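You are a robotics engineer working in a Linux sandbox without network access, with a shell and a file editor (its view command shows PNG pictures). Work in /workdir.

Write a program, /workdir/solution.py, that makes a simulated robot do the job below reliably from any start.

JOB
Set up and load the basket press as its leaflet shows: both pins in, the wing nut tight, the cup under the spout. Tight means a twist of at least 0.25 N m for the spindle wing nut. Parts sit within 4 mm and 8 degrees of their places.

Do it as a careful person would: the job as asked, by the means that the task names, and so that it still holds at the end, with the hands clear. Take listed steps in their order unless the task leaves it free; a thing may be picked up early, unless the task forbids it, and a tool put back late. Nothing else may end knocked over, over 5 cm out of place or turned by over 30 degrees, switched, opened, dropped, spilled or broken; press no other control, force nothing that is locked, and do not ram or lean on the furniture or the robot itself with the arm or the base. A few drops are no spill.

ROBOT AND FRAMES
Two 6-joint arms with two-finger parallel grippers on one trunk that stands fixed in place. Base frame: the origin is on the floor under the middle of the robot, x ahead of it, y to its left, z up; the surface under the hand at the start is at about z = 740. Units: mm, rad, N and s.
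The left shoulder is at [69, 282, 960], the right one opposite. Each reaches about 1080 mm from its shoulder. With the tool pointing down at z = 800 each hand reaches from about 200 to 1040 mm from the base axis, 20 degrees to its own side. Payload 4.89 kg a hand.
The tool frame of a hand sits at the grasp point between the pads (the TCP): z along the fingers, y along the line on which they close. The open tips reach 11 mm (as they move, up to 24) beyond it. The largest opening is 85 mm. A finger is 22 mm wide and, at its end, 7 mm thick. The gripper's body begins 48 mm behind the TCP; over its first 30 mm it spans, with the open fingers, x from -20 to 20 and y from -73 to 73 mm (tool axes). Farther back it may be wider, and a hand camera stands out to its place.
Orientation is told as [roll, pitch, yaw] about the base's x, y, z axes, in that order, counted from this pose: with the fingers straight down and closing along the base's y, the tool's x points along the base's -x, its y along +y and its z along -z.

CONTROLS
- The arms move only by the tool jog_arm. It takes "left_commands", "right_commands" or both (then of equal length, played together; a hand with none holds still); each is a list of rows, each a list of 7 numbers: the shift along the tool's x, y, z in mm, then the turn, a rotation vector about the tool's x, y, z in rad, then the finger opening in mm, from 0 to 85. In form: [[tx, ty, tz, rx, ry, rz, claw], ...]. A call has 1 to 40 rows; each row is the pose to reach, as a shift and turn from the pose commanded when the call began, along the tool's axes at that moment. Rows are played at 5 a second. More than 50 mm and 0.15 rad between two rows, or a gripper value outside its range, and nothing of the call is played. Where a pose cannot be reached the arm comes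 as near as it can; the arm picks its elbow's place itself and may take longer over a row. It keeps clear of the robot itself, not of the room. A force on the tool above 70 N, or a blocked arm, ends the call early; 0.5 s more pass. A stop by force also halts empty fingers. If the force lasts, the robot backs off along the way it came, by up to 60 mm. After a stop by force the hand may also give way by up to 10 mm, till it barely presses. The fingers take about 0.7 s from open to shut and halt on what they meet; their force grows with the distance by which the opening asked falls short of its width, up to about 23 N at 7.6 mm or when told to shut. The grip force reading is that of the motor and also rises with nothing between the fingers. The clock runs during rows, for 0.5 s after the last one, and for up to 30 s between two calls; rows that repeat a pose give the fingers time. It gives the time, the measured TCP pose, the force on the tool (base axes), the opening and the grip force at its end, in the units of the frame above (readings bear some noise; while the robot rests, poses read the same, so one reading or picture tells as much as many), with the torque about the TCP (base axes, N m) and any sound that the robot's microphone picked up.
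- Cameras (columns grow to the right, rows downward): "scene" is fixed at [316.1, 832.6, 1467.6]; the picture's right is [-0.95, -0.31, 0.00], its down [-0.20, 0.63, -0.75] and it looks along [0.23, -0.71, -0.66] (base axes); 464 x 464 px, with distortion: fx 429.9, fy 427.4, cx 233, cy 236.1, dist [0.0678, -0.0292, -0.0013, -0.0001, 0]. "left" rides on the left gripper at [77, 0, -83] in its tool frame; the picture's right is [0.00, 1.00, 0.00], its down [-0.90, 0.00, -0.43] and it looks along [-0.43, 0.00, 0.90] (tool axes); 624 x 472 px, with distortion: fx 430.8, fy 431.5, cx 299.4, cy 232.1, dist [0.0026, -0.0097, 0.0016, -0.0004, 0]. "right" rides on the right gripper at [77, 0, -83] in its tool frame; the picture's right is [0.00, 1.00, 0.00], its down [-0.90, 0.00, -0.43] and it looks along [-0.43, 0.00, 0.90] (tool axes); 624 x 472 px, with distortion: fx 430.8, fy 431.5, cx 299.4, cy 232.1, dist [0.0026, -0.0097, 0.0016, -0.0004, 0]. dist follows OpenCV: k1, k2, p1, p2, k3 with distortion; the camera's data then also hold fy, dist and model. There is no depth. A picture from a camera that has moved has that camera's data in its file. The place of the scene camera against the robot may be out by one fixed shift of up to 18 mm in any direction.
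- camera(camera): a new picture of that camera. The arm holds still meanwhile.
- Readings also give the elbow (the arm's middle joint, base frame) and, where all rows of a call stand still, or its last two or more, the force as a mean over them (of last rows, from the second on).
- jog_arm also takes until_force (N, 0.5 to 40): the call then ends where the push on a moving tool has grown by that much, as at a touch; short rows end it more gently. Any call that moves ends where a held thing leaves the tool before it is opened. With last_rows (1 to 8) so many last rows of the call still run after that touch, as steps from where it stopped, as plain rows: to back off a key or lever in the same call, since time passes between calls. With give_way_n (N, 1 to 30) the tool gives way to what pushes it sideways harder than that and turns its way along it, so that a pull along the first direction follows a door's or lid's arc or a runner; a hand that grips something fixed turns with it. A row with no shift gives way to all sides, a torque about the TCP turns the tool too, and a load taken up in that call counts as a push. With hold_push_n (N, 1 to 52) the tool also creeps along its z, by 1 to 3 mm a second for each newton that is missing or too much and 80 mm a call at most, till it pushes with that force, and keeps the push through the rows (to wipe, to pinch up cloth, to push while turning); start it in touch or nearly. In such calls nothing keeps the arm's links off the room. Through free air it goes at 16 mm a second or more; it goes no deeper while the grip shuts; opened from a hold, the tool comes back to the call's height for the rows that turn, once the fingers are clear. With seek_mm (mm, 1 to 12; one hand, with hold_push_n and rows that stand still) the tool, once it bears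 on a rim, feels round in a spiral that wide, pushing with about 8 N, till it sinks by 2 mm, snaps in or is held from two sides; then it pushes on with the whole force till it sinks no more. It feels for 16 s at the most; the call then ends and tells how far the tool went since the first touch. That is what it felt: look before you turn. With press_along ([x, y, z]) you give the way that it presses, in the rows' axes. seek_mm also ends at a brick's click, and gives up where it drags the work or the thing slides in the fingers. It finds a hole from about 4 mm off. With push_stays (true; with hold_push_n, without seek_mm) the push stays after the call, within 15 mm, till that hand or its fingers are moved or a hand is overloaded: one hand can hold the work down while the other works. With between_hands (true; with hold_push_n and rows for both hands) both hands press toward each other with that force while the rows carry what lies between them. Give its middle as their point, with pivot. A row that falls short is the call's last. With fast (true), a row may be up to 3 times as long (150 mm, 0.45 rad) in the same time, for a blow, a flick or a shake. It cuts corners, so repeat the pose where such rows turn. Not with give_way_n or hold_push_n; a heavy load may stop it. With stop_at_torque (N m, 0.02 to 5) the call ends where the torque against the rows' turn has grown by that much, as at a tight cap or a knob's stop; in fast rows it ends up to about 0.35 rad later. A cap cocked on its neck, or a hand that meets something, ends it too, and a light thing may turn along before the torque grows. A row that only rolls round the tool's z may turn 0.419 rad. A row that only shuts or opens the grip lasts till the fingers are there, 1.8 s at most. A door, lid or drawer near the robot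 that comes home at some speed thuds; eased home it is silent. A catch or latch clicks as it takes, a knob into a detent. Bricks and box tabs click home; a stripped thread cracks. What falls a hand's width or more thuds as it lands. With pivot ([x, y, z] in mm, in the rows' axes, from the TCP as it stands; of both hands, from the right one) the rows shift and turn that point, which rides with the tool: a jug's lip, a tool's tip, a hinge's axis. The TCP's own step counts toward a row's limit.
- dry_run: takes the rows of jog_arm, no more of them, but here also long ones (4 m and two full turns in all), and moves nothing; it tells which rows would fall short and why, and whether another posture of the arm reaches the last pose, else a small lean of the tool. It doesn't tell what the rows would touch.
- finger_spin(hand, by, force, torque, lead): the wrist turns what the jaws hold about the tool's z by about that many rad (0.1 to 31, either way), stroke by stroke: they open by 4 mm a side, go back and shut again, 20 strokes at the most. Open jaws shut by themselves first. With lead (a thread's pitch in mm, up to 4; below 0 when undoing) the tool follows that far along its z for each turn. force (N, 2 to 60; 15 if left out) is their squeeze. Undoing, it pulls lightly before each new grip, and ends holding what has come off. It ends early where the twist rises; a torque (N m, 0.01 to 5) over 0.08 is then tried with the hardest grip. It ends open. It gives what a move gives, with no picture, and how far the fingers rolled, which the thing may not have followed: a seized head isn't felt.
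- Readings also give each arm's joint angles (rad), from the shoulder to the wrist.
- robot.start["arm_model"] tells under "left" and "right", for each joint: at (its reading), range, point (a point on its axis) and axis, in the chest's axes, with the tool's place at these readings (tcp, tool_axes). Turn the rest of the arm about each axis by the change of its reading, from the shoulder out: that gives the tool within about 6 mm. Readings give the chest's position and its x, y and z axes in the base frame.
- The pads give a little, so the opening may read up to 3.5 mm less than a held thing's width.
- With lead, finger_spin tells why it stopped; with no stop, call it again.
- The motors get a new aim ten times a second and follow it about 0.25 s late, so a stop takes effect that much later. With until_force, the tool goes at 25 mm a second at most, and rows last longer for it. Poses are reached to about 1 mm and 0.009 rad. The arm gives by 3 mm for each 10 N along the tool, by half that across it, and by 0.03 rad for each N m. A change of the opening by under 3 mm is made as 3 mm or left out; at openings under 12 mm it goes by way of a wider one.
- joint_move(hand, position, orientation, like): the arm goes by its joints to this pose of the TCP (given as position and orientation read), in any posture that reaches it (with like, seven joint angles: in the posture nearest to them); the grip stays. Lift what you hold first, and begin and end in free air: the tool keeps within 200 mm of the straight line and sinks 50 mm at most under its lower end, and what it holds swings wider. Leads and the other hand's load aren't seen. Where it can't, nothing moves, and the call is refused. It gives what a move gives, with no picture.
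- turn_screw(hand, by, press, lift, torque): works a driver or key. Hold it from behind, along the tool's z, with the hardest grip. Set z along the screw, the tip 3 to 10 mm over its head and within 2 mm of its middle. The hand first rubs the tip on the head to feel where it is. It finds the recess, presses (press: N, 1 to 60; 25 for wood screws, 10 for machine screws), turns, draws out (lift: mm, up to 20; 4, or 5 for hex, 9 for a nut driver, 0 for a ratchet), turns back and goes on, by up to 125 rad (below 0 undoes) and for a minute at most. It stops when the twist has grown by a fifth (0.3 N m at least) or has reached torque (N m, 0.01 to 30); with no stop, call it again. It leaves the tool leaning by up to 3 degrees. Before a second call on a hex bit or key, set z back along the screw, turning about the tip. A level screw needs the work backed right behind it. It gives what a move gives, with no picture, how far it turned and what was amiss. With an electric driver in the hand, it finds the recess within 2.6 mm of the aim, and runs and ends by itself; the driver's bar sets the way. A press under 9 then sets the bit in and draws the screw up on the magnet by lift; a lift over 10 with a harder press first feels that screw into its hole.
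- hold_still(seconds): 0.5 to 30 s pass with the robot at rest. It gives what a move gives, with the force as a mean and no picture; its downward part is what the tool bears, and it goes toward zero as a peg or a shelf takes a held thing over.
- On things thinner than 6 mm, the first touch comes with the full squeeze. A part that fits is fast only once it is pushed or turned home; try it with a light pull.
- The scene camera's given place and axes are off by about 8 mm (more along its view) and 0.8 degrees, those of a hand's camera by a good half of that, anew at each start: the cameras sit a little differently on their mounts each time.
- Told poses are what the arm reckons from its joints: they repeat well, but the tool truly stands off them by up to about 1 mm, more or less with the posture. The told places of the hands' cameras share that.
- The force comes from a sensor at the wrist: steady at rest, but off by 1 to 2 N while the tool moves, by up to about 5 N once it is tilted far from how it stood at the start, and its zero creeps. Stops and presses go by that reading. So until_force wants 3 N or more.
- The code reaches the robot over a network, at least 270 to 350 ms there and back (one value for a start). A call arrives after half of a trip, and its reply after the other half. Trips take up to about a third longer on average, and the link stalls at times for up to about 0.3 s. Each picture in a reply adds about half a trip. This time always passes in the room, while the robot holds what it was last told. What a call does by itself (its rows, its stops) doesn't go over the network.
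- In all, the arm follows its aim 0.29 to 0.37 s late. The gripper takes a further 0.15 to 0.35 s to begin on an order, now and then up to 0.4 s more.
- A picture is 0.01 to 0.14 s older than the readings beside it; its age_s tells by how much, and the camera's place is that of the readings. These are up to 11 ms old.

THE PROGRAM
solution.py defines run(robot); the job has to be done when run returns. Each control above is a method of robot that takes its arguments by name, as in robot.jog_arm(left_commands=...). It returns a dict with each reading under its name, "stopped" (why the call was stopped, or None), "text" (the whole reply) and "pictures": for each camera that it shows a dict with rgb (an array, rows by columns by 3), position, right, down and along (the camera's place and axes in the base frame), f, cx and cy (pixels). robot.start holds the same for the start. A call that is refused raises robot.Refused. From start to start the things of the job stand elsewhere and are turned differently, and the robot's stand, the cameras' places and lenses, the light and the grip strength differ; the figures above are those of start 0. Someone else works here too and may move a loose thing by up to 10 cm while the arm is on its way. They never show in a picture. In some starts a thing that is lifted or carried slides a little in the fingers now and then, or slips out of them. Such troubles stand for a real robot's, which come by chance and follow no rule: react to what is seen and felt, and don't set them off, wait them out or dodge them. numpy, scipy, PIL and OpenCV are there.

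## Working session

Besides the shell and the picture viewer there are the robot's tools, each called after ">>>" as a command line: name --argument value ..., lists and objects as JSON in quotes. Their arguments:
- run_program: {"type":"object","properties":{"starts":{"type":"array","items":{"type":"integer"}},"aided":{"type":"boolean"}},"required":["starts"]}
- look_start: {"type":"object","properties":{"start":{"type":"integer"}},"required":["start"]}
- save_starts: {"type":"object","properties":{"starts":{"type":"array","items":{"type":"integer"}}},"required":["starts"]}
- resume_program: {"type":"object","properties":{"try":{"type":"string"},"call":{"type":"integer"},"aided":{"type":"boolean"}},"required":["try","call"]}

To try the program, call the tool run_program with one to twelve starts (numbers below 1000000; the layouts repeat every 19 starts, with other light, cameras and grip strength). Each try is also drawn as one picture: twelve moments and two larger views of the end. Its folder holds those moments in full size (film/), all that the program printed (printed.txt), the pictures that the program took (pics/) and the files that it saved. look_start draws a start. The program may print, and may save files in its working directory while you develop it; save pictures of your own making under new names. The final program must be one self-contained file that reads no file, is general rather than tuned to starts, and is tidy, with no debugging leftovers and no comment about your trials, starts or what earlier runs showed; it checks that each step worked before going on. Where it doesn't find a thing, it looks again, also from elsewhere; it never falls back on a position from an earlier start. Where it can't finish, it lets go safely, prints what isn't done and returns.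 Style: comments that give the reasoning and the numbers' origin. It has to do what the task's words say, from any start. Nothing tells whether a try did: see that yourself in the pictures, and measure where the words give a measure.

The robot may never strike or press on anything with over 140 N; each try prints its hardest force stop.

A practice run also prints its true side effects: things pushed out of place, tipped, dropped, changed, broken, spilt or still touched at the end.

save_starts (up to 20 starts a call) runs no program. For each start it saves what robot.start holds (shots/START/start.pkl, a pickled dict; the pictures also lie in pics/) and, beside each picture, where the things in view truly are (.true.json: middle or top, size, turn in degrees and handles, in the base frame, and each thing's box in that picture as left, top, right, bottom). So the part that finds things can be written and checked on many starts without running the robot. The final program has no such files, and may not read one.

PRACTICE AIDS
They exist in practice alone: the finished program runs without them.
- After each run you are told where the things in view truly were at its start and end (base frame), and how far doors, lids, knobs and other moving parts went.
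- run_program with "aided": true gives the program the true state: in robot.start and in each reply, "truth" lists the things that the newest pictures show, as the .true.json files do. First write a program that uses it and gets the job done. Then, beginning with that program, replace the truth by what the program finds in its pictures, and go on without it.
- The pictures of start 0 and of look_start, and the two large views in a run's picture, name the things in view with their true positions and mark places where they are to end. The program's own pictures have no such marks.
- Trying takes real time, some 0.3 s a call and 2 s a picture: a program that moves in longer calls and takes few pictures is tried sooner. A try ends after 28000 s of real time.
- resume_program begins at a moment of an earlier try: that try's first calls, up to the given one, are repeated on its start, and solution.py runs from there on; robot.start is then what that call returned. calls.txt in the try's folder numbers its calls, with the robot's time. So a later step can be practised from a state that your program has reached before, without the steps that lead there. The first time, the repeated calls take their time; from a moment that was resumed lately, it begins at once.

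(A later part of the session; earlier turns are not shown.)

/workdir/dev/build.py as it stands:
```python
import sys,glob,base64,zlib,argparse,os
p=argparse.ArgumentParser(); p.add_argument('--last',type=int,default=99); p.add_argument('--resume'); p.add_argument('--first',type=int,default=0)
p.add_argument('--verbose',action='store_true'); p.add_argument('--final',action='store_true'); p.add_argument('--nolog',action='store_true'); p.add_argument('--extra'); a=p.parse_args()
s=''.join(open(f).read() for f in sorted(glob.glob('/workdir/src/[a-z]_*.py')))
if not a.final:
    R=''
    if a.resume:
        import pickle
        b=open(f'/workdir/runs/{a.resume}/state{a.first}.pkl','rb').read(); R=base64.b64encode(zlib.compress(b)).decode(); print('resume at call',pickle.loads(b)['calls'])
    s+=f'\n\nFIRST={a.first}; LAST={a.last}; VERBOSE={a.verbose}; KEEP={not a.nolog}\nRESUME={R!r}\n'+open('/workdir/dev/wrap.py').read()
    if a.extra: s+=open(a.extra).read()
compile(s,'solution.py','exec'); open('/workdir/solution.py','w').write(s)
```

```bash
cd /workdir && cat src/a_geom.py src/b_shape.py src/c_kit.py
```

```text
import contextlib
import copy
import functools
import heapq
import itertools

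import cv2
import numpy as np
from scipy import ndimage
from scipy.spatial.distance import cdist
from scipy.spatial.transform import Rotation

# --------------------------------------------------------------------------------------
# Poses: 4 x 4 matrices, mm and rad.
# --------------------------------------------------------------------------------------
X, Y, UP = np.eye(3)
TOOL_DOWN = np.diag([-1.0, 1.0, -1.0, 1.0])  # the tool's axes at roll = pitch = yaw = 0


def pose(position=(0, 0, 0), turn=(0, 0, 0)):
    """A pose from a position and a rotation vector."""
    T = np.eye(4)
    T[:3, :3] = cv2.Rodrigues(np.array(turn, float))[0]
    T[:3, 3] = position
    return T


def flat(x=0.0, y=0.0, z=0.0, yaw=0.0):
    """An upright pose."""
    return pose((x, y, z), (0, 0, yaw))


def inv(T):
    out = np.eye(4)
    out[:3, :3] = T[:3, :3].T
    out[:3, 3] = -T[:3, :3].T @ T[:3, 3]
    return out


def apply(T, points):
    return np.asarray(points, float) @ T[:3, :3].T + T[:3, 3]


def shifted(T, by):
    """The pose moved along the base's axes."""
    out = T.copy()
    out[:3, 3] += by
    return out


def turn_of(T):
    return Rotation.from_matrix(T[:3, :3]).as_rotvec()


def twist_of(T):
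    return np.r_[T[:3, 3], turn_of(T)]


def yaw_of(T):
    return np.arctan2(T[1, 0] - T[0, 1], T[0, 0] + T[1, 1])


def tilt_of(T):
    return np.arccos(np.clip(T[2, 2], -1, 1))


def wrap(angle, period=2 * np.pi):
    return (angle + period / 2) % period - period / 2


def unit(v):
    v = np.asarray(v, float)
    return v / np.maximum(np.linalg.norm(v, axis=-1, keepdims=True), 1e-9)


def level(heading):
    return np.array([np.cos(heading), np.sin(heading), 0])


def gap(A, B):
    """Distance and angle between two poses."""
    D = inv(A) @ B
    return np.linalg.norm(D[:3, 3]), np.linalg.norm(turn_of(D))


def between(A, B, share):
    """The pose part of the way from A to B: straight line, steady turn."""
    D = inv(A) @ B
    return A @ pose(D[:3, 3] * share, turn_of(D) * share)


def steps(A, B, step):
    """Poses from A on to B, at most step mm and 0.12 rad apart."""
    distance, angle = gap(A, B)
    count = int(max(distance / step, angle / 0.12)) + 1
    return [between(A, B, (k + 1) / count) for k in range(count)]


# --------------------------------------------------------------------------------------
# Shapes: every thing is a few upright solids, which give both its edges and its bulk.
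# --------------------------------------------------------------------------------------
def arc(radius, start, end, centre=(0, 0), count=12):
    angles = np.linspace(start, end, count)
    return np.c_[np.cos(angles), np.sin(angles)] * radius + centre


def disc(radius, x=0.0, y=0.0):
    count = int(np.clip(1.5 * radius, 20, 72))
    return arc(radius, 0, 2 * np.pi, (x, y), count + 1)[:-1]


def box(x0, x1, y0, y1):
    return np.array([(x0, y0), (x1, y0), (x1, y1), (x0, y1)], float)


def turned(outline, angle):
    c, s = np.cos(angle), np.sin(angle)
    return outline @ np.array([[c, s], [-s, c]])


def inset(outline, by):
    """The outline with every side moved inward."""
    along = unit(np.roll(outline, -1, 0) - outline)
    before = np.roll(along, 1, 0)
    corner = (along + before) / (1 + (along * before).sum(1))[:, None]
    return outline + by * corner[:, ::-1] * (-1, 1)


class Solid:
    """An outline (counter-clockwise) drawn upward through levels, perhaps with a hole.

    A level is a height, or a height and how far the outline is drawn in there.
    edges names the edges that show in a picture: t(op), b(ottom), s(ides).
    """

    def __init__(self, outline, *levels, hole=None, edges="tbs"):
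        self.outline, self.hole, self.edges = outline, hole, edges
        self.levels = [z if isinstance(z, tuple) else (z, 0.0) for z in levels]
        self.corners = np.array([(*xy, z) for z, by in self.levels for xy in inset(outline, by)])

    def edge_rows(self, step):
        """Per edge point: place, direction, and the normals of the two faces that meet there."""
        rows = []

        def add(starts, ends, face_a, face_b):
            for a, b, first, second in zip(starts, ends, face_a, face_b):
                count = max(1, int(np.linalg.norm(b - a) / step + 0.37))
                for share in (np.arange(count) + 0.5) / count:
                    rows.append((*(a + share * (b - a)), *unit(b - a), *first, *second))

        for loop in (self.outline, self.hole):
            if loop is None:
                continue
            outer = loop is self.outline
            rings = [np.c_[inset(loop, by) if outer else loop[::-1], np.full(len(loop), z)]
                     for z, by in self.levels]
            cap = np.tile(UP, (len(loop), 1))
            faces = [unit(np.cross(np.roll(low, -1, 0) - low, high - low))
                     for low, high in zip(rings, rings[1:])]
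            for k, (ring, below, above) in enumerate(zip(rings, [-cap] + faces, faces + [cap])):
                place = "b" if k == 0 else "t" if k == len(faces) else "s"
                if place in self.edges and (outer or place == "t"):
                    add(ring, np.roll(ring, -1, 0), below, above)
            if outer and "s" in self.edges:
                for low, high, face in zip(rings, rings[1:], faces):
                    add(low, high, face, np.roll(face, 1, 0))
        return rows


class Shape:
    """step: between edge points. cell, pad: the grain of the distance maps, and their reach."""

    def __init__(self, *solids, step=2.0, cell=0.5, pad=30.0, by_hue=False):
        self.solids, self.cell, self.by_hue = solids, cell, by_hue
        rows = np.array([row for solid in solids for row in solid.edge_rows(step)]).reshape(-1, 12)
        self.points, self.along, self.face_a, self.face_b = np.split(rows, 4, axis=1)
        self.corners = np.vstack([solid.corners for solid in solids])
        self.sharp = (self.face_a * self.face_b).sum(1) < 0.6  # faces over 53 degrees apart

        # The bulk: one slab between each two levels, as a map of distances to its outline.
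        slabs = [(inset(s.outline, max(a[1], b[1])), s.hole, a[0], b[0])
                 for s in solids for a, b in zip(s.levels, s.levels[1:])]
        self.bottoms, self.tops = np.array([slab[2:] for slab in slabs], float).T
        self.low, self.high = self.corners.min(0), self.corners.max(0)
        self.middle = (self.low + self.high) / 2
        self.radius = np.linalg.norm(self.high - self.low) / 2
        self.origin = self.low[:2] - pad
        size = np.ceil((self.high[:2] + pad - self.origin) / cell).astype(int)
        self.maps = np.empty((*size, len(slabs)), np.float32)
        for k, (outline, hole, _, _) in enumerate(slabs):
            mask = np.zeros(size[::-1], np.uint8)
            for loop, value in ((outline, 1), (hole, 0)):
                if loop is not None:
                    cells = np.round((loop - self.origin) / cell * 16).astype(np.int32)
                    cv2.fillPoly(mask, [cells], value, shift=4)
            outside, inside = (cv2.distanceTransform(m, cv2.DIST_L2, cv2.DIST_MASK_PRECISE)
                               for m in (1 - mask, mask))
            self.maps[..., k] = (outside - np.maximum(inside - 1, 0)).T * cell
        # For sight lines: a bit per slab, by place and by height. The slabs are shrunk a
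        # little so that an edge does not hide itself.
        bits = 1 << np.arange(len(slabs))
        heights = np.arange(self.low[2], self.high[2] + cell, cell)[:, None]
        self.place_bits = (self.maps < -0.5 * cell) @ bits
        self.height_bits = ((heights >= self.bottoms) & (heights <= self.tops)) @ bits
        self.height_bits[[0, -1]] = 0

    def grounded(self, T):
        """The pose moved up or down till the shape stands on z = 0."""
        return shifted(T, -apply(T, self.corners)[:, 2].min() * UP)

    def distance(self, points):
        """Distance of points (in the shape's frame) from the bulk; below 0 inside."""
        cells = np.round((points[:, :2] - self.origin) / self.cell).astype(int)
        held = np.clip(cells, 0, np.array(self.maps.shape[:2]) - 1)
        side = self.maps[held[:, 0], held[:, 1]] + np.hypot(*(cells - held).T)[:, None] * self.cell
        height = np.maximum(self.bottoms - points[:, 2:], points[:, 2:] - self.tops)
        outside = np.hypot(np.maximum(side, 0), np.maximum(height, 0))
        return (outside + np.minimum(np.maximum(side, height), 0)).min(1)

    def hides(self, points, eye):
        """Which points the bulk hides from the eye (all in the shape's frame)."""
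        length = np.linalg.norm(eye - points, axis=1)
        way = unit(eye - points) + 1e-9
        near, far = (self.low - points) / way, (self.high - points) / way
        enter = np.maximum(np.minimum(near, far).max(1), 2 * self.cell)
        leave = np.minimum(np.maximum(near, far).min(1), length)
        hidden = enter < leave
        if hidden.any():
            enter, leave = enter[hidden, None], leave[hidden, None]
            along = np.minimum(enter + np.arange(0, (leave - enter).max(), 2 * self.cell), leave)
            samples = points[hidden, None] + way[hidden, None] * along[..., None]
            x, y, z = np.moveaxis((samples - (*self.origin, self.low[2])) / self.cell + 0.5, -1, 0).astype(int)
            hidden[hidden] = (self.place_bits[x, y] & self.height_bits.take(z, mode="clip")).any(1)
        return hidden

    def seen_from(self, eye):
        """Indices of the edge points that show: creases, and the outlines of round faces."""
        way = eye - self.points
        a, b = (way * self.face_a).sum(1) > 0, (way * self.face_b).sum(1) > 0
        index = np.flatnonzero(np.where(self.sharp, a | b, a != b))
        return index[~self.hides(self.points[index], eye)]


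# --------------------------------------------------------------------------------------
# The kit, in mm. The sizes were measured by fitting these shapes to close pictures.
# The press's frame lies on the table under the spindle, with x away from the spout.
# --------------------------------------------------------------------------------------
TABLE = 740.0  # the table's height in the base frame, as the task gives it
BASE_TOP, FLOOR, POST_TOP, SPINDLE_TOP = 6.0, 65.5, 111.5, 196.0
POST_Y, CUP_X, CUP_LEVEL = 77.0, -116.6, 8.0
HALF_HEIGHT, BAG_HEIGHT, BOARD_HEIGHT, BLOCK_HEIGHT, PLATE_HEIGHT = 72.0, 52.0, 14.0, 26.0, 22.0
BLACK_LUG_TOP, SILVER_LUG_TOP = 53.5, 61.0
PIN_SHAFT, PIN_HEAD = 32.0, 17.5
RIM = FLOOR + HALF_HEIGHT

PRESS = Shape(
    Solid(box(-146.4, 92.3, -104, 104), 0, BASE_TOP, edges="t"),
    *(Solid(disc(5.4, x, y), BASE_TOP, 11, edges="t") for x in (-135.9, 80.2) for y in (-93, 93)),
    Solid(disc(27.7, -116.9), BASE_TOP, 7.4, hole=disc(24.2, -116.9), edges="t"),
    Solid(np.vstack([arc(72, -2.93, 2.93, count=68), arc(68.9, 2.93, -2.93, count=68)]),
          FLOOR, 74.6, edges="t"),
    Solid(disc(72), FLOOR - 3, FLOOR, edges=""),
    Solid(box(-101.6, -68, -14.6, 14.6), FLOOR - 3, 72, edges="t"),
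    *(Solid(disc(7.5, 0, y), BASE_TOP, POST_TOP, hole=disc(3.35, 0, y), edges="ts")
      for y in (-POST_Y, POST_Y)),
    Solid(disc(6.9), FLOOR, SPINDLE_TOP - 4, (SPINDLE_TOP + 0.3, 1.8), edges="ts"),
    step=3.0)


def basket_half(lug_top):
    """Ten staves, two hoops, two lugs; x runs from the basket's axis to the middle stave gap."""
    staves = [Solid(turned(box(53.6, 58.9, -6.55, 6.55), (k - 4.5) * np.pi / 10), 0, 71.6, edges="ts")
              for k in range(10)]
    hoop = np.vstack([arc(60.3, -1.53, 1.53, count=40), arc(58.6, 1.53, -1.53, count=40)])
    lugs = [Solid(disc(8.1, 0, y), lug_top - 6.7, lug_top, hole=disc(3.45, 0, y), edges="tb")
            for y in (-POST_Y, POST_Y)]
    return Shape(*staves, Solid(hoop, 10.4, 24.4, edges="tb"), Solid(hoop, 47.3, 61.3, edges="tb"), *lugs)


def mirrored(half_outline):
    """A whole outline from its half with y >= 0."""
    upper = np.array(half_outline, float)
    return np.vstack([upper[:-1], upper[:0:-1] * (1, -1)])


# The cloth shines grey toward its outline, so that only the hue shows where a bag ends.
BAG = Shape(Solid(
    mirrored([(50, 0), (49.2, 8.3), (47, 16.8), (43.4, 24.8), (38, 32.2), (31.3, 39), (23.2, 44.1), (15.4, 46.6),
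              (8.7, 46.8), (4.3, 43.4), (2.1, 37.1), (1.2, 28), (0.7, 19), (1.4, 12.8), (4.4, 7.7), (7.4, 3.7),
              (8.4, 0)]),
    (0, 8), (3, 4), (9, 0.9), 22, (41, 0.6), (46.5, 2.6), (50, 5.3), (BAG_HEIGHT, 8)), step=3.0, by_hue=True)
BOARD = Shape(Solid(np.vstack([arc(50.2, -1.553, 1.553, count=40), arc(8.6, 1.466, -1.466, count=10)]),
                    0, BOARD_HEIGHT))
BLOCK = Shape(Solid(box(-36.2, 36.2, -10.4, 10.4), 0.3, BLOCK_HEIGHT - 0.3))
PLATE = Shape(Solid(disc(33.9), 0, 8.2, hole=disc(7.9), edges="tb"),
              Solid(disc(16), 8.2, PLATE_HEIGHT, hole=disc(7.9)))
NUT = Shape(Solid(disc(14.2), 0, 22, hole=disc(7.4)),
            Solid(box(13.3, 29.6, -3.8, 3.8), 4.7, 22.8), Solid(box(-29.6, -13.3, -3.8, 3.8), 4.7, 22.8))
CUP = Shape(Solid(disc(24), (0, 2.8), (14, 1.9), (28, 0.9), 41.5, hole=disc(22.5)))
PIN = Shape(Solid(disc(6.9), 0.3, PIN_HEAD - 0.8, (PIN_HEAD - 0.2, 0.45)),
            Solid(disc(2.9), (-PIN_SHAFT, 1.5), 5 - PIN_SHAFT, 0, edges="bs"), step=1.5, cell=0.25)
PIN_BLOCK = Shape(Solid(box(-45, 0, -18, 18), 0, 22, hole=disc(3.8, -25), edges="t"),
                  Solid(box(0, 45, -18, 18), 0, 22, hole=disc(3.8, 25), edges="t"))
# A leaflet's easel, drawn lying on its side: a panel that leans back by 30 degrees, a foot
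# plate, and the room between them, where its struts stand.
EASEL = Shape(Solid(np.array([(0, 0), (3, 0), (152, 264), (150, 265)], float), -210, 210),
              Solid(box(0, 193, 0, 2), -210, 210),
              Solid(np.array([(3, 0), (193, 0), (151, 262)], float), -195, 195, edges=""), step=8, cell=1.0, pad=120.0)
```

```bash
cd /workdir && python dev/build.py --final && cp solution.py /tmp/solution_safe.py && cp -r src /tmp/src_027 && cat src/d_vision.py
```

```text
# --------------------------------------------------------------------------------------
# Seeing: a shape's pose is fitted to the edges in pictures.
# --------------------------------------------------------------------------------------
EDGE_FLOOR = 4.0  # grey levels per pixel: a weaker slope is grain or a soft shadow
HUE_WEIGHTS = (50, 0, 150)  # turn a tint into about as many grey levels


def tint(colour):
    """Brightness, redness and blueness as logarithms, so that light and cast only add to them."""
    red, green, blue = np.moveaxis(np.log(np.maximum(colour, 0) + 8.0), -1, 0)
    return np.stack([(red + green + blue) / 3, red - green, blue - green], -1)


class Lens:
    """What a hand's told poses are off by, and how its camera sees the table.

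    offset: how the camera truly sits on its mount. zeros: what each joint's reading is off by.
    """

    def __init__(self):
        self.offset, self.zeros, self.wood = np.eye(4), np.zeros(6), np.zeros(3)

    def correction(self, screws):
        """From told to true poses, in a posture whose joints move the hand by these screws."""
        twist = screws @ self.zeros
        return pose(twist[:3], twist[3:])


class View:
    """A picture, its camera, and the robot's own parts that stand in it."""

    def __init__(self, picture, lens, screws, blockers=()):
        self.lens, self.screws, self.blockers = lens, screws, list(blockers)
        self.image = cv2.GaussianBlur(np.asarray(picture["rgb"], np.float32), (0, 0), 0.7)
        self.size = np.array(self.image.shape[1::-1])
        self.focal = np.array([picture["f"], picture.get("fy", picture["f"])], float)
        self.centre = np.array([picture["cx"], picture["cy"]], float)
        self.bend = np.array(picture.get("dist", np.zeros(5)), float)
        u, _, vt = np.linalg.svd(np.array([picture[axis] for axis in ("right", "down", "along")], float).T)
        self.told = np.eye(4)
        self.told[:3, :3], self.told[:3, 3] = u @ vt, picture["position"]

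    @property
    def pose(self):
        return self.lens.correction(self.screws) @ self.told @ self.lens.offset

    @property
    def eye(self):
        return self.pose[:3, 3]

    def coarser(self, times):
        """This view with pixels that are so many times as wide."""
        view = copy.copy(self)
        view.image = cv2.resize(self.image, None, fx=1 / times, fy=1 / times, interpolation=cv2.INTER_AREA)
        view.size = np.array(view.image.shape[1::-1])
        view.focal, view.centre = self.focal / times, (self.centre + 0.5) / times - 0.5
        return view

    def project(self, points):
        local = apply(inv(self.pose), points)
        depth = np.maximum(local[..., 2], 1e-3)
        x, y = local[..., 0] / depth, local[..., 1] / depth
        r2 = np.minimum(x * x + y * y, 1.5)  # the lens model folds back far outside the picture
        k1, k2, p1, p2, k3 = self.bend
        radial = 1 + r2 * (k1 + r2 * (k2 + r2 * k3))
        inside = r2 < 1.5
        bent = np.stack([x * radial + inside * (2 * p1 * x * y + p2 * (r2 + 2 * x * x)),
                         y * radial + inside * (p1 * (r2 + 2 * y * y) + 2 * p2 * x * y)], -1)
        return bent * self.focal + self.centre

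    def frames(self, pixels, border=3):
        return ((pixels > border) & (pixels < self.size - 1 - border)).all(-1)

    def shows(self, points, others=()):
        """Which points lie in the picture and behind none of the (shape, pose) pairs."""
        shown = self.frames(self.project(points))
        for shape, T in self.blockers + list(others):
            if shown.any():
                back = inv(T)
                shown[shown] = ~shape.hides(apply(back, points[shown]), apply(back, self.eye))
        return shown

    def open_pixels(self, others=()):
        """A mask of the picture without its border, the fingers and the given (shape, pose) pairs."""
        mask = np.pad(np.ones(self.size[::-1] - 2, np.uint8), 1)
        for shape, T in self.blockers + list(others):
            for solid in shape.solids:
                corners = apply(T, solid.corners[::len(solid.corners) // 150 + 1])
                rods = np.linspace(corners[:, None], corners[None], 5).reshape(-1, 3)
                ahead = rods[apply(inv(self.pose), rods)[:, 2] > 10]
                if len(ahead):
                    pixels = np.clip(self.project(ahead), -2e4, 2e4).astype(np.int32)
                    cv2.fillConvexPoly(mask, cv2.convexHull(pixels), 0)
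        return cv2.erode(mask, np.ones((7, 7), np.uint8))

    def tints(self, points):
        """The tints at rows of points, against the table's."""
        return tint(self.sample(self.project(points))) - self.lens.wood

    def sample(self, pixels):
        return cv2.remap(self.image, pixels.astype(np.float32), None, cv2.INTER_CUBIC,
                         borderMode=cv2.BORDER_REPLICATE)


class Edges:
    """A shape's edge points in one view, with the picture's slope across each of them."""
    STEP = 0.5  # pixels

    def __init__(self, view, shape, T, reach, others=()):
        index = shape.seen_from(apply(inv(T), view.eye))
        index = index[::len(index) // 900 + 1]
        points = apply(T, shape.points[index])
        pixels = view.project(points)
        along = view.project(points + shape.along[index] @ T[:3, :3].T) - pixels
        camera = view.pose
        local = apply(inv(camera), points)
        scale = view.focal[0] / np.maximum(local[:, 2], 1)
        # An edge that points at the camera says nothing.
        keep = view.shows(points, others) & (np.linalg.norm(along, axis=1) > 0.2 * scale)
        self.points, self.count = points[keep], int(keep.sum())
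        pixels, along, local = pixels[keep], unit(along[keep]), local[keep]
        across = along[:, ::-1] * (1, -1)
        # How many pixels the edge moves across itself for 1 mm along each base axis.
        lean = -(across * local[:, :2]).sum(1) / local[:, 2]
        self.pull = np.c_[across, lean] @ camera[:3, :3].T * scale[keep, None]
        self.offsets = np.arange(-reach, reach + self.STEP / 2, self.STEP)
        self.slope = np.zeros((self.count, len(self.offsets)))
        if self.count:
            spots = np.arange(-reach - self.STEP, reach + 1.5 * self.STEP, self.STEP)
            line = pixels[:, None] + across[:, None] * spots[:, None]
            colours = sum(view.sample(line + k * along[:, None]) for k in (-1, 0, 1)) / 3
            if shape.by_hue:
                colours = tint(colours) * HUE_WEIGHTS
            self.slope = np.linalg.norm(colours[:, 2:] - colours[:, :-2], axis=2)
        self.peaks = np.zeros(self.slope.shape, bool)
        middle = self.slope[:, 1:-1]
        self.peaks[:, 1:-1] = (middle >= self.slope[:, :-2]) & (middle > self.slope[:, 2:]) & (middle > EDGE_FLOOR)
        self.strength = self.peaks * self.slope ** 2 / (self.slope ** 2 + (2.5 * EDGE_FLOOR) ** 2)

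    def jacobian(self, frame):
        """Pixels across each edge per shift and turn of the shape along the axes of a frame."""
        return np.hstack([self.pull @ frame[:3, :3],
                          np.cross(self.points - frame[:3, 3], self.pull) @ frame[:3, :3]])

    def nearest(self, width):
        """Offset (pixels) and strength of the likeliest edge at each point."""
        best = (self.strength * np.exp(-0.5 * (self.offsets / width) ** 2)).argmax(1)
        k, rows = np.clip(best, 1, len(self.offsets) - 2), np.arange(self.count)
        a, b, c = (self.slope[rows, k + i] for i in (-1, 0, 1))
        fine = np.clip(0.5 * (a - c) / np.minimum(a - 2 * b + c, -1e-6), -1, 1)
        return self.offsets[k] + fine * self.STEP, self.strength[rows, best]


def nudged(T, frame, twist):
    """The pose shifted and turned along the axes of a frame."""
    return frame @ pose(twist[:3], twist[3:]) @ inv(frame) @ T


def robust_solve(jacobian, offsets, weights, width, spread, drift=0.0):
    """Least squares that ignores offsets far over width; spread and drift are the prior."""
    step = np.zeros(jacobian.shape[1])
    for _ in range(6):
        # Neighbouring points share their errors, so each counts a quarter.
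        w = 0.25 * weights / (1 + ((offsets - jacobian @ step) / width) ** 2) ** 2
        step = np.linalg.solve(jacobian.T @ (jacobian * w[:, None]) + np.diag(spread ** -2.0),
                               jacobian.T @ (w * offsets) - drift / spread ** 2)
    return step


def coarse_search(edges, frame, spread):
    """The twist within about two spreads that lays most of the shape on edges."""
    jacobian = np.vstack([e.jacobian(frame) for e in edges])
    strength = np.vstack([e.strength for e in edges])
    thin = len(jacobian) // 400 + 1
    jacobian, strength = jacobian[::thin], strength[::thin]
    rng, rows = np.random.default_rng(0), np.arange(len(jacobian))
    tries = np.zeros((1, 6))
    for scatter, blur in ((1.0, 2.5), (0.4, 2.0), (0.2, 1.3), (0.08, 0.9)):
        soft = ndimage.gaussian_filter1d(strength, blur / Edges.STEP, axis=1, mode="constant")
        soft = np.minimum(soft * 2.5 * blur / Edges.STEP, 1)
        soft[:, [0, -1]] = 0
        tries = np.vstack([tries, tries[rng.integers(len(tries), size=2000)]
                           + rng.normal(size=(2000, 6)) * spread * scatter])
        cells = np.rint((tries @ jacobian.T - edges[0].offsets[0]) / Edges.STEP).astype(int)
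        scores = soft[rows, np.clip(cells, 0, soft.shape[1] - 1)].mean(1)
        tries = tries[np.argsort(0.002 * ((tries / spread) ** 2).sum(1) - scores)[:25]]
    return tries[0]


def fit(shape, guess, views, spread, others=(), axes=None):
    """The shape's pose near a guess, and the share of its edges that the pictures bear out.

    spread: how far off the guess may be (3 x mm, 3 x rad) along the axes of the pose
    `axes`, or else along the base's axes through the shape's middle.
    """
    spread = np.array(spread, float)
    frame = pose(apply(guess, shape.middle)) if axes is None else axes
    if shape.by_hue:  # hue is grainy and cloth is lumpy: a pixel need not be finer than 0.9 mm
        views = [view.coarser(max(1.0, 0.9 * view.focal[0] / np.linalg.norm(view.eye - frame[:3, 3]))) for view in views]
    edges = [Edges(view, shape, guess, 1, others) for view in views]
    views = [view for view, e in zip(views, edges) if e.count >= 12]
    if not views:
        return guess, 0.0
    swing = np.concatenate([np.linalg.norm(e.jacobian(frame) * spread, axis=1) for e in edges if e.count])
    reach = float(np.clip(np.ceil(2.5 * np.percentile(swing, 80)), 4, 45))
    twist = coarse_search([Edges(view, shape, guess, reach, others) for view in views], frame, spread)
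    for reach in (4, 3, 2.5, 2.5):
        edges = [Edges(view, shape, nudged(guess, frame, twist), reach, others) for view in views]
        offsets, weights = np.hstack([e.nearest(reach / 2) for e in edges])
        twist = twist + robust_solve(np.vstack([e.jacobian(frame) for e in edges]), offsets, weights,
                                     reach / 2.5, spread, twist)
    support = (weights * np.exp(-0.5 * offsets ** 2)).sum() / max(len(offsets), 12)
    return nudged(guess, frame, twist), float(support)


def calibrate(press, views, doubts):
    """Fit the press's pose and each hand's errors together; returns the pose and its support.

    Each view is first matched on its own, as far as doubt mm away. That finds the right edges
    even while the camera is still far off.
    """
    lenses = list(dict.fromkeys(view.lens for view in views))
    # The press stands level on the table. A camera is off by some 5 mm and half a degree, and
    # a joint by the 1.5 mrad that make a millimetre at the tool.
    spread = np.array([50, 50, 0.3, 1e-5, 1e-5, 1] + ([5, 5, 8] + [0.01] * 3 + [0.0015] * 6) * len(lenses))
    for doubt in doubts:
        frame, blocks, found = pose(apply(press, PRESS.middle)), [], []
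        for view in views:
            seen = fit(PRESS, press, [view], [doubt] * 3 + [doubt / 600] * 3)[0] if doubt else press
            edges, slip = Edges(view, PRESS, seen, 2.5), inv(frame) @ seen @ inv(press) @ frame
            block = np.zeros((edges.count, len(spread)))
            block[:, :6] = edges.jacobian(frame)
            column = 6 + 12 * lenses.index(view.lens)
            block[:, column:column + 12] = -np.c_[edges.jacobian(view.pose), edges.jacobian(np.eye(4)) @ view.screws]
            offsets, weights = edges.nearest(1.25)
            blocks.append(block)
            found.append((offsets + block[:, :6] @ twist_of(slip), weights * np.exp(-0.5 * offsets ** 2)))
        offsets, weights = np.hstack(found)
        drift = np.concatenate([(0, 0, press[2, 3] - TABLE, 0, 0, 0)]
                               + [np.r_[twist_of(lens.offset), lens.zeros] for lens in lenses])
        step = robust_solve(np.vstack(blocks), offsets, weights, 1.5 + 1.5 * doubt, spread, drift)
        press = nudged(press, frame, step[:6])
        for lens, change in zip(lenses, step[6:].reshape(-1, 12)):
            lens.offset, lens.zeros = lens.offset @ pose(change[:3], change[3:6]), lens.zeros + change[6:]
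    return press, float(weights.sum() / max(len(weights), 12))
```

```bash
cd /workdir && cat src/e_find.py src/f_body.py
```

```text
# --------------------------------------------------------------------------------------
# Finding: the pictures are laid out as maps of level planes, and each kind's outline is
# slid and turned over the maps of the heights at which its edges lie.
# --------------------------------------------------------------------------------------
class Rest:
    """A shape as it lies on the table with one of its directions down, and its edges from above."""

    def __init__(self, shape, down, period, cell):
        self.period = period if abs(down[2]) == 1 else 2 * np.pi
        self.pose = shape.grounded(pose(turn=unit(np.cross(UP, down) + 1e-9 * X) * np.arccos(-down[2])))
        seen = shape.seen_from(apply(inv(self.pose), 3000 * UP))
        points, along = apply(self.pose, shape.points[seen]), shape.along[seen] @ self.pose[:3, :3].T
        points[:, 2] = np.round(points[:, 2] / (3 * cell)) * 3 * cell
        share = (points[:, 2] == points[:, 2:]).mean(1)
        keep = (np.abs(along[:, 2]) < 0.5) & (share > 0.1)  # level edges, at the main heights
        self.points, self.headings = points[keep], np.arctan2(along[keep, 1], along[keep, 0])


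class Kind:
    """A sort of thing: its shape, its colours, and how often it repeats in a turn (0: it is round).

    patches: points on it, with the tint that they show against the table's and its scatter.
    falls: the other directions of its frame that may point down after a fall.
    bar: the least quality of a find. True ones have 0.4 to 0.75, look-alikes up to 0.4.
    """

    def __init__(self, name, shape, patches, repeats=1, down=-UP, falls=(), cell=2.0, bar=0.39):
        self.name, self.shape, self.patches = name, shape, patches
        self.repeats, self.cell, self.bar = repeats, cell, bar
        self.rests = [Rest(shape, unit(way), repeats and 2 * np.pi / repeats, cell) for way in (down, *falls)]
        self.rest = self.rests[0].pose

    def upright(self, T):
        return tilt_of(T @ inv(self.rest)) < 0.25

    def likeness(self, poses, views, masks):
        """From 0 to 1 for each pose: how well the colours there suit this kind."""
        poses, patches, result = np.array(poses), self.patches, 1.0
        if not self.upright(poses[0]):  # only points within the body still show its colour
            patches = [(patches[0][0] - 5 * UP, *patches[0][1:])]
        for spots, middle, scatter in patches:
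            points = np.einsum("nij,kj->nki", poses[:, :3, :3], spots) + poses[:, None, :3, 3]
            total, count = 0.03, 0.1  # what no view shows is in doubt
            for view, mask in zip(views, masks):
                seen = cv2.remap(mask, view.project(points).astype(np.float32), None, cv2.INTER_NEAREST)
                misfit = (((view.tints(points) - middle) / scatter) ** 2).sum(2)
                total, count = total + (seen / (1 + misfit / 12) ** 2).mean(1), count + seen.mean(1)
            result = result * total / count
        return result ** (1 / len(patches))


def ring(radius, z, sweep=np.pi, y=0.0, count=10):
    return np.c_[arc(radius, -sweep, sweep, (0, y), count), np.full(count, z)]


def half_kind(name, lug_top, lug_tint):
    lugs = np.vstack([ring(5.8, lug_top, y=y) for y in (-POST_Y, POST_Y)])
    # With its hollow side down, a half leans on its lugs.
    return Kind(name, basket_half(lug_top), [(lugs, lug_tint, (0.2, 0.06, 0.06))],
                falls=(UP, X, (-1, 0, -0.2)), cell=3.0, bar=0.3)


# The tints are medians over hand pictures in many lights. Glossy things scatter widely.
GREY, GREY_SCATTER = (-0.18, 0.13), (0.05, 0.05)
BLACK_HALF = half_kind("black-hooped half", BLACK_LUG_TOP, (-0.35, -0.11, 0.11))
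SILVER_HALF = half_kind("silver-hooped half", SILVER_LUG_TOP, (0.55, -0.2, 0.17))
HALVES = (BLACK_HALF, SILVER_HALF)
MASH_BAG = Kind(
    "mash bag", BAG,
    [(ring(radius, BAG_HEIGHT, 1.1), (-0.3, 0.2, 0.27), (0.2, 0.07, 0.04)) for radius in (20, 36)],
    falls=(X, -X), cell=3.0, bar=0.15)
HALF_MOON = Kind(
    "half-moon board", BOARD, [(ring(30, BOARD_HEIGHT, 1.3), (0.45, -0.12, 0), (0.17, 0.06, 0.08))],
    falls=(X, -X), cell=3.0)
PRESS_BLOCK = Kind(
    "press block", BLOCK,
    [(np.linspace((-28, 0, 26), (28, 0, 26), 9), (-0.1, -0.05, 0.07), (0.4, 0.09, 0.06))]
    + [(np.linspace((-30, y, 0), (30, y, 0), 9), (-0.2, 0, 0), (0.4, 0.06, 0.06)) for y in (-30, 30)],
    repeats=2, falls=(Y, X))
THRUST_PLATE = Kind(
    "thrust plate", PLATE, [(ring(27, 8), (0.1, 0.38, 0.11), (0.35, 0.22, 0.05))], repeats=0, falls=(UP,))
WING_NUT = Kind(
    "wing nut", NUT, [(ring(11, 22), (-0.3, *GREY), (0.35, *GREY_SCATTER))],
    repeats=2, falls=(UP, Y, (0.33, 1, 0), (-0.33, 1, 0)))  # on its side it rocks from wing to wing
MUST_CUP = Kind(
    "cup", CUP, [(ring(12, 32), (0.2, *GREY), (0.3, *GREY_SCATTER))], repeats=0, falls=(UP, (1, 0, -0.068)))
BASKET_PIN = Kind(
    "pin", PIN,
    [(np.linspace((-2, -4, 9), (-2, 4, 9), 7), (0.2, 0, -0.45), (0.3, 0.1, 0.17)),
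     (np.linspace((0, 0, -24), (0, 0, -6), 7), (0.45, *GREY), (0.3, *GREY_SCATTER))],
    down=X, falls=(UP,))
PIN_HOLDER = Kind("pin block", PIN_BLOCK, [(ring(12, 22), (0.42, -0.1, -0.03), (0.17, 0.06, 0.08))], repeats=2)
THE_PRESS = Kind("press", PRESS, [(ring(40, FLOOR), (0.1, 0.4, 0.11), (0.4, 0.3, 0.08))], cell=5.0)
EASEL_REST = pose((-96.5, 0, 0), (np.pi / 2, 0, 0))


def shows_brass(T, views):
    """Whether a pin's head at T is yellow: its blueness is -0.6 or less. A bare lug has its outline, but is grey."""
    return any(np.percentile(view.tints(apply(T, ring(5, 4)[None]))[..., 2], 25) < -0.4 for view in views)


def best_turns(maps, points, values, cell, period):
    """Slide and turn points over the maps of their heights; per cell, the best sum and its yaw.

    values(yaw) gives the vector that each point is multiplied with.
    """
    radius = np.linalg.norm(points[:, :2], axis=1).max()
    half, turns = int(radius / cell) + 2, int(period * radius / (2 * cell)) + 1
    maps = {z: cv2.copyMakeBorder(field, *[half] * 4, cv2.BORDER_CONSTANT) for z, field in maps.items()}
    best, best_yaw = -np.inf, 0.0
    for yaw in np.arange(turns) * period / turns:
        cells, weights, score = np.rint(turned(points[:, :2], yaw) / cell).astype(int) + half, values(yaw), 0
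        for z, field in maps.items():
            pattern, here = np.zeros((2 * half + 1, 2 * half + 1, *field.shape[2:]), np.float32), points[:, 2] == z
            np.add.at(pattern, tuple(cells[here].T), weights[here])
            score = score + cv2.matchTemplate(field, pattern, cv2.TM_CCORR) / len(points)
        best, best_yaw = np.maximum(best, score), np.where(score > best, yaw, best_yaw)
    return best, best_yaw


class Chart:
    """Bird's-eye maps of the part of the table between two corners, made from several views."""

    def __init__(self, views, low, high, table, others=()):
        self.views, self.low, self.high, self.table, self.others = views, low, high, table, others
        self.masks = [view.open_pixels(others) for view in views]
        self.layers = {}

    def grid(self, cell, height=0.0):
        x, y = np.meshgrid(*(np.arange(self.low[k], self.high[k], cell) for k in (0, 1)), indexing="ij")
        return np.dstack([x, y, np.full(x.shape, self.table + height)])

    def laid_out(self, images, cell, height):
        """Each view's image on the plane at that height, and where on it the view has sight."""
        points = self.grid(cell, height)
        for view, image, mask in zip(self.views, images, self.masks):
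            pixels = view.project(points).astype(np.float32)
            blur = 0.35 * cell * view.focal[0] / max(view.eye[2] - points[0, 0, 2], 100)
            yield (cv2.remap(cv2.GaussianBlur(image, (0, 0), blur), pixels, None, cv2.INTER_LINEAR),
                   cv2.erode(cv2.remap(mask, pixels, None, cv2.INTER_NEAREST), None))

    def edges(self, cell, height):
        """Per cell the edge there, as a vector at twice its angle and at most 1 long."""
        if (cell, height) not in self.layers:
            total, count = 0, 0
            for colour, seen in self.laid_out([view.image for view in self.views], cell, height):
                x, y = (cv2.Sobel(colour, -1, *order, scale=1 / 8) for order in ((0, 1), (1, 0)))
                edge = np.dstack([(y * y - x * x).sum(2), -2 * (x * y).sum(2)])
                edge /= np.linalg.norm(edge, axis=2, keepdims=True) + (2.5 * EDGE_FLOOR) ** 2
                total, count = total + edge * seen[..., None], count + seen[..., None]
            self.layers[cell, height] = (total / np.maximum(count, 1)).astype(np.float32)
        return self.layers[cell, height]

    def matches(self, kind, rest):
        """Poses of a kind on the table that suit the edges and the colours, the likeliest first."""
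        def doubled(yaw):
            return np.c_[np.cos(2 * (rest.headings + yaw)), np.sin(2 * (rest.headings + yaw))]

        maps = {z: self.edges(kind.cell, z) for z in set(rest.points[:, 2])}
        best, yaws = best_turns(maps, rest.points, doubled, kind.cell, rest.period)
        peaks = np.nonzero((best == ndimage.maximum_filter(best, 3)) & (best > 0.08))
        poses = [flat(*place, yaw) @ rest.pose for place, yaw in zip(self.grid(kind.cell)[peaks], yaws[peaks])]
        if not poses:
            return []
        scores = best[peaks] * kind.likeness(poses, self.views, self.masks)
        return [poses[k] for k in np.argsort(-scores)[:300] if scores[k] > 0.15 * scores.max()]

    def find(self, kind, others, rests, tries=10):
        """(quality, pose) of what looks like a kind and overlaps none of the others, the best first."""
        found, spread = [], (1.5 * kind.cell, 1.5 * kind.cell, 0.01, 1e-5, 1e-5, 0.12)
        for rest in rests:
            tried = []
            for guess in self.matches(kind, rest):
                repeated = any(d < 10 and a < 0.3 for d, a in (gap(guess, T) for T in tried))
                if len(tried) < tries and not repeated and not overlaps(kind.shape, guess, others):
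                    tried.append(guess)
                    T, support = fit(kind.shape, guess, self.views, spread, others)
                    found.append((support * kind.likeness([T], self.views, self.masks)[0] ** 0.5, T))
        kept = []
        for quality, T in sorted(found, key=lambda pair: -pair[0]):
            if not overlaps(kind.shape, T, others + [(kind.shape, U) for _, U in kept]):
                kept.append((quality, T))
        return kept

    def easel(self):
        """The pose of the easel whose outline covers most white paper and least table, or None."""
        views, votes = [view.coarser(4) for view in self.views], []
        for view, mask in zip(views, self.masks):
            bright, red, blue = np.moveaxis(tint(view.image) - view.lens.wood, -1, 0)
            # Paper is 0.22 to 0.38 bluer than the wood, worn wood up to 0.15. Dark print says
            # nothing, nor does the olive shade behind the panel.
            paper, wood = np.abs(blue - red - 0.31) < 0.13, (blue - red < 0.15) & (red > -0.08)
            votes.append((paper - 2.0 * wood) * (bright > -0.4) * cv2.resize(mask, view.size, interpolation=cv2.INTER_NEAREST))
        corners = apply(EASEL_REST, [(x, z, y) for x, z in ((0, 0), (193, 0), (151, 265)) for y in (-210, 210)])

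        def covered(poses, penalty=2.0):
            points, total = np.array([apply(T, corners) for T in poses]), 0
            for view, vote in zip(views, votes):
                weights = np.maximum(vote, -penalty).ravel()
                total += np.array([cv2.fillConvexPoly(np.zeros_like(vote), cv2.convexHull(pixels), 1).ravel() @ weights
                                   for pixels in np.clip(view.project(points), -2e4, 2e4).astype(np.int32)])
            return total

        rng = np.random.default_rng(0)
        tries = rng.uniform((*self.low, self.table, 0), (*self.high, self.table, 2 * np.pi), (2000, 4))
        for scatter in (90, 70, 50, 35, 20, 12, 6):  # mm; while it is wide, a near miss costs little
            kept = tries[np.argsort(-covered([flat(*row) for row in tries], 35 / scatter))[:30]]
            tries = kept[rng.integers(30, size=600)] + rng.normal(size=(600, 4)) * scatter * (1, 1, 0, 1 / 200)
            tries[:200, 3] += rng.integers(4, size=200) * np.pi / 2
            tries[-30:] = kept
        scores = covered([flat(*row) for row in tries])
        if scores.max() < 700:  # pixels; the end of an easel at the border of one view has more
            return None
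        # The outline hardly tells front from back; the edges do.
        return max((fit(EASEL, flat(*tries[scores.argmax()]) @ flat(yaw=turn) @ EASEL_REST, self.views,
                        (10, 10, 0.01, 1e-5, 1e-5, 0.05), self.others) for turn in (0, np.pi)),
                   key=lambda pair: pair[1] * covered([pair[0] @ inv(EASEL_REST)])[0])[0]

    def bare(self, parts, cell=4.0):
        """Places on the table, and the bare room round each once the given parts are gone."""
        places, odd, plain = self.grid(cell), 0, 0
        for view, (colour, seen) in zip(self.views, self.laid_out([view.image for view in self.views], cell, 0)):
            tints = tint(colour) - view.lens.wood
            slope = np.hypot(*np.gradient(tints[..., 0]))
            strange = (np.abs(tints[..., 1:]).max(2) > 0.09) | (slope > 0.1)
            odd, plain = odd + seen * strange, plain + seen * ~strange
        free = plain > odd
        for part in parts:  # with its shadow and what it hides
            free |= np.linalg.norm((places - part.middle)[..., :2], axis=2) < part.shape.radius + 12
        return places, ndimage.distance_transform_edt(np.pad(free, 1))[1:-1, 1:-1] * cell


def overlaps(shape, T, others):
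    """Whether a good part of the shape would lie in one of the (shape, pose) pairs, or the reverse."""
    def sunk(distances):
        return (distances < -1.5).mean() > 0.1 or (distances < 2).mean() > 0.5

    return any(sunk(a.distance(apply(D, b.points[::5])))
               for other, U in others
               if np.linalg.norm(apply(T, shape.middle) - apply(U, other.middle)) < shape.radius + other.radius
               for a, b, D in ((shape, other, inv(T) @ U), (other, shape, inv(U) @ T)))


def learn_wood(views, table):
    """Note each camera's tint of the table, which fills most of what it sees."""
    spots = np.array([(x, y, table) for x in range(400, 900, 10) for y in range(-450, 450, 10)])
    for lens in {view.lens for view in views}:
        seen = [view.sample(view.project(spots)[None])[0][view.shows(spots)] for view in views if view.lens is lens]
        lens.wood = tint(np.median(np.vstack(seen), 0))


# --------------------------------------------------------------------------------------
# The robot's body: gripper outline (measured from pictures of one hand) and arm geometry.
# --------------------------------------------------------------------------------------
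WIDE = 85.0
FINGER = Shape(Solid(box(-11.5, 11.5, 0, 7.5), -38, 0.5, edges=""),
               Solid(box(-11.5, 11.5, 7, 14), -38, -5, edges=""),
               Solid(box(-16, 16, -2, 34), -58, -34, edges=""))


def tip_reach(opening):
    """How far the fingertips stand past the TCP: they swing on a 57 mm link, from 11 to 24.7."""
    return np.sqrt(57.15 ** 2 - (opening / 2 - 5.2) ** 2) - 32.4


def finger_poses(opening):
    return [flat(yaw=turn) @ pose((0, opening / 2, tip_reach(opening))) for turn in (0, np.pi)]


def beads(a, b, radius, spacing=None):
    """Balls (x, y, z, radius) that fill the rod from a to b."""
    a, b = np.array(a, float), np.array(b, float)
    count = int(np.linalg.norm(b - a) / (spacing or 0.7 * radius)) + 2
    return np.c_[np.linspace(a, b, count), np.full(count, float(radius))]


@functools.lru_cache(maxsize=None)
def gripper_balls(opening):
    """The gripper as balls in the tool's frame; the radii hold a margin, none at the pads."""
    y, tip = opening / 2, tip_reach(opening)
    knuckle = (66 - 0.08 * (WIDE - opening), -88 + 0.27 * (WIDE - opening))
    side = [beads((x, y + dy, tip), (x, y + dy, tip - 37), 0, 5)
            for x in (-11, -5.5, 0, 5.5, 11) for dy in (0, 7)]
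    side += [beads((x, y + 13, tip - 7), (x, y + 13, tip - 37), 0.5, 6) for x in (-8, 0, 8)]
    for x in (-1, 1):
        side += [beads((7 * x, y + 7, tip - 44), (7 * x, y + 25, tip - 48), 8.5),
                 beads((7 * x, y + 25, tip - 48), (7 * x, *knuckle), 8.5),
                 beads((8 * x, y + 7, tip - 44), (13 * x, 13, -77), 8.5)]
    side += [beads((0, 6, -66), (0, 26, -84), 19)]
    side = np.vstack(side)
    return np.vstack([side, side * (1, -1, 1, 1), beads((0, 0, -125), (0, 0, -200), 44),
                      beads((-36, 0, -100), (-36, 0, -110), 26), beads((45, 0, -118), (82, 0, -100), 22)])


class Kinematics:
    """A six-joint arm with an offset wrist, in the posture it starts in (elbow up)."""

    def __init__(self, model, chest, outward):
        points = apply(chest, model["point"])
        self.base, self.outward = points[0], outward
        self.limits = np.array(model["range"], float)[[0, 1, 3, 4, 5, 6]]
        self.shoulder_in = np.linalg.norm(points[1] - points[0])
        self.wrist_in = np.linalg.norm(points[5] - points[4])
        self.forearm = np.linalg.norm(points[4] - points[3])
        across = unit(points[0] - points[1])
        self.elbow_in = (points[0] - points[3]) @ across
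        self.upper_arm = np.linalg.norm(np.cross(points[3] - points[1], across))
        axis = chest[:3, :3] @ np.array(model["axis"][5], float)
        tcp = apply(chest, model["tcp"])
        self.wrist_link = abs((points[6] - points[5]) @ axis)
        self.tool_length = np.linalg.norm(np.cross(tcp - points[5], axis))

    def _frame(self, heading):
        return np.array([np.cos(heading), np.sin(heading), 0]), np.array([-np.sin(heading), np.cos(heading), 0])

    def solve(self, T, slack=0.05):
        """Joint angles for a tool pose, or None if it lies out of reach or near a joint's end."""
        axis = T[:3, 2]
        wrist = T[:3, 3] - self.tool_length * axis - self.base
        offset, distance = self.elbow_in + self.wrist_in, np.hypot(wrist[0], wrist[1])
        if distance < 1.5 * offset:
            return None
        heading = np.arctan2(wrist[1], wrist[0]) + self.outward * np.arcsin(offset / distance)
        ahead, left = self._frame(heading)
        swing = np.arccos(np.clip(-self.outward * axis @ left, -1, 1))
        # Pointing inward the wrist is singular; folded outward, the hand meets the forearm at 2.6.
        if not 0.4 + slack < swing < 2.45 - slack:
            return None
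        link = unit(np.cross(axis, left))
        forward, rise = (wrist - self.wrist_link * link) @ ahead, (wrist - self.wrist_link * link)[2]
        bend = (forward ** 2 + rise ** 2 - self.upper_arm ** 2 - self.forearm ** 2) / (2 * self.upper_arm * self.forearm)
        if not -1 < bend < np.cos(0.2 + slack):  # an arm almost straight follows badly
            return None
        elbow = np.arccos(bend)
        shoulder = np.arctan2(forward, rise) - np.arctan2(self.forearm * np.sin(elbow),
                                                          self.upper_arm + self.forearm * bend)
        pitch = np.arctan2(-link[2], link @ ahead)
        roll = np.arctan2(np.cross(-link, T[:3, 0]) @ axis, -link @ T[:3, 0])
        joints = np.array([-self.outward * heading, shoulder, elbow, shoulder + elbow - pitch, swing,
                           -self.outward * roll])
        inside = (joints > self.limits[:, 0] + slack) & (joints < self.limits[:, 1] - slack)
        return joints if inside.all() else None

    def chain(self, joints):
        """Elbow, the three wrist points, the sideways direction and the tool's pose."""
        ahead, left = self._frame(-self.outward * joints[0])
        inward = -self.outward * left
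        shoulder, fore, pitch = joints[1], joints[1] + joints[2], joints[1] + joints[2] - joints[3]
        elbow = self.base + self.elbow_in * inward + self.upper_arm * (np.sin(shoulder) * ahead + np.cos(shoulder) * UP)
        first = elbow + self.forearm * (np.sin(fore) * ahead + np.cos(fore) * UP)
        second = first + self.wrist_in * inward
        link = np.cos(pitch) * ahead - np.sin(pitch) * UP
        third = second + self.wrist_link * link
        axis = np.sin(joints[4]) * np.cross(left, link) + np.cos(joints[4]) * inward
        T = np.eye(4)
        T[:3] = np.c_[-link, np.cross(link, axis), axis, third + self.tool_length * axis]
        return elbow, first, second, third, inward, T @ flat(yaw=-self.outward * joints[5])

    def tool(self, joints):
        return self.chain(joints)[-1]

    def screws(self, joints):
        """How each joint shifts and turns the hand, per rad: one column a joint, in the base frame."""
        back = inv(self.tool(joints))
        return np.transpose([twist_of(self.tool(joints + step) @ back) for step in 1e-4 * np.eye(6)]) / 1e-4

    def balls(self, joints):
        """The wrist and the links before it as balls, a few mm thicker than they are."""
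        elbow, first, second, third, inward, T = self.chain(joints)
        link, axis, fore = unit(third - second), T[:3, 2], unit(first - elbow)
        upper, shoulder = elbow + (self.shoulder_in - self.elbow_in) * inward, self.base + self.shoulder_in * inward
        wrist = [beads(first, second, 50), beads(second - 20 * link, third, 50),
                 beads(third - 20 * axis, third + 40 * axis, 48)]
        links = [beads(elbow, first, 54, spacing=15), np.array([(*first - 20 * inward, 49), (*first + 30 * fore, 45)]),
                 beads(elbow, upper + 10 * inward, 67, spacing=25), beads(upper, shoulder, 66, spacing=30),
                 beads(shoulder, self.base, 75), beads(self.base, self.base - 160 * UP, 80)]
        return np.vstack(wrist), np.vstack(links)
```

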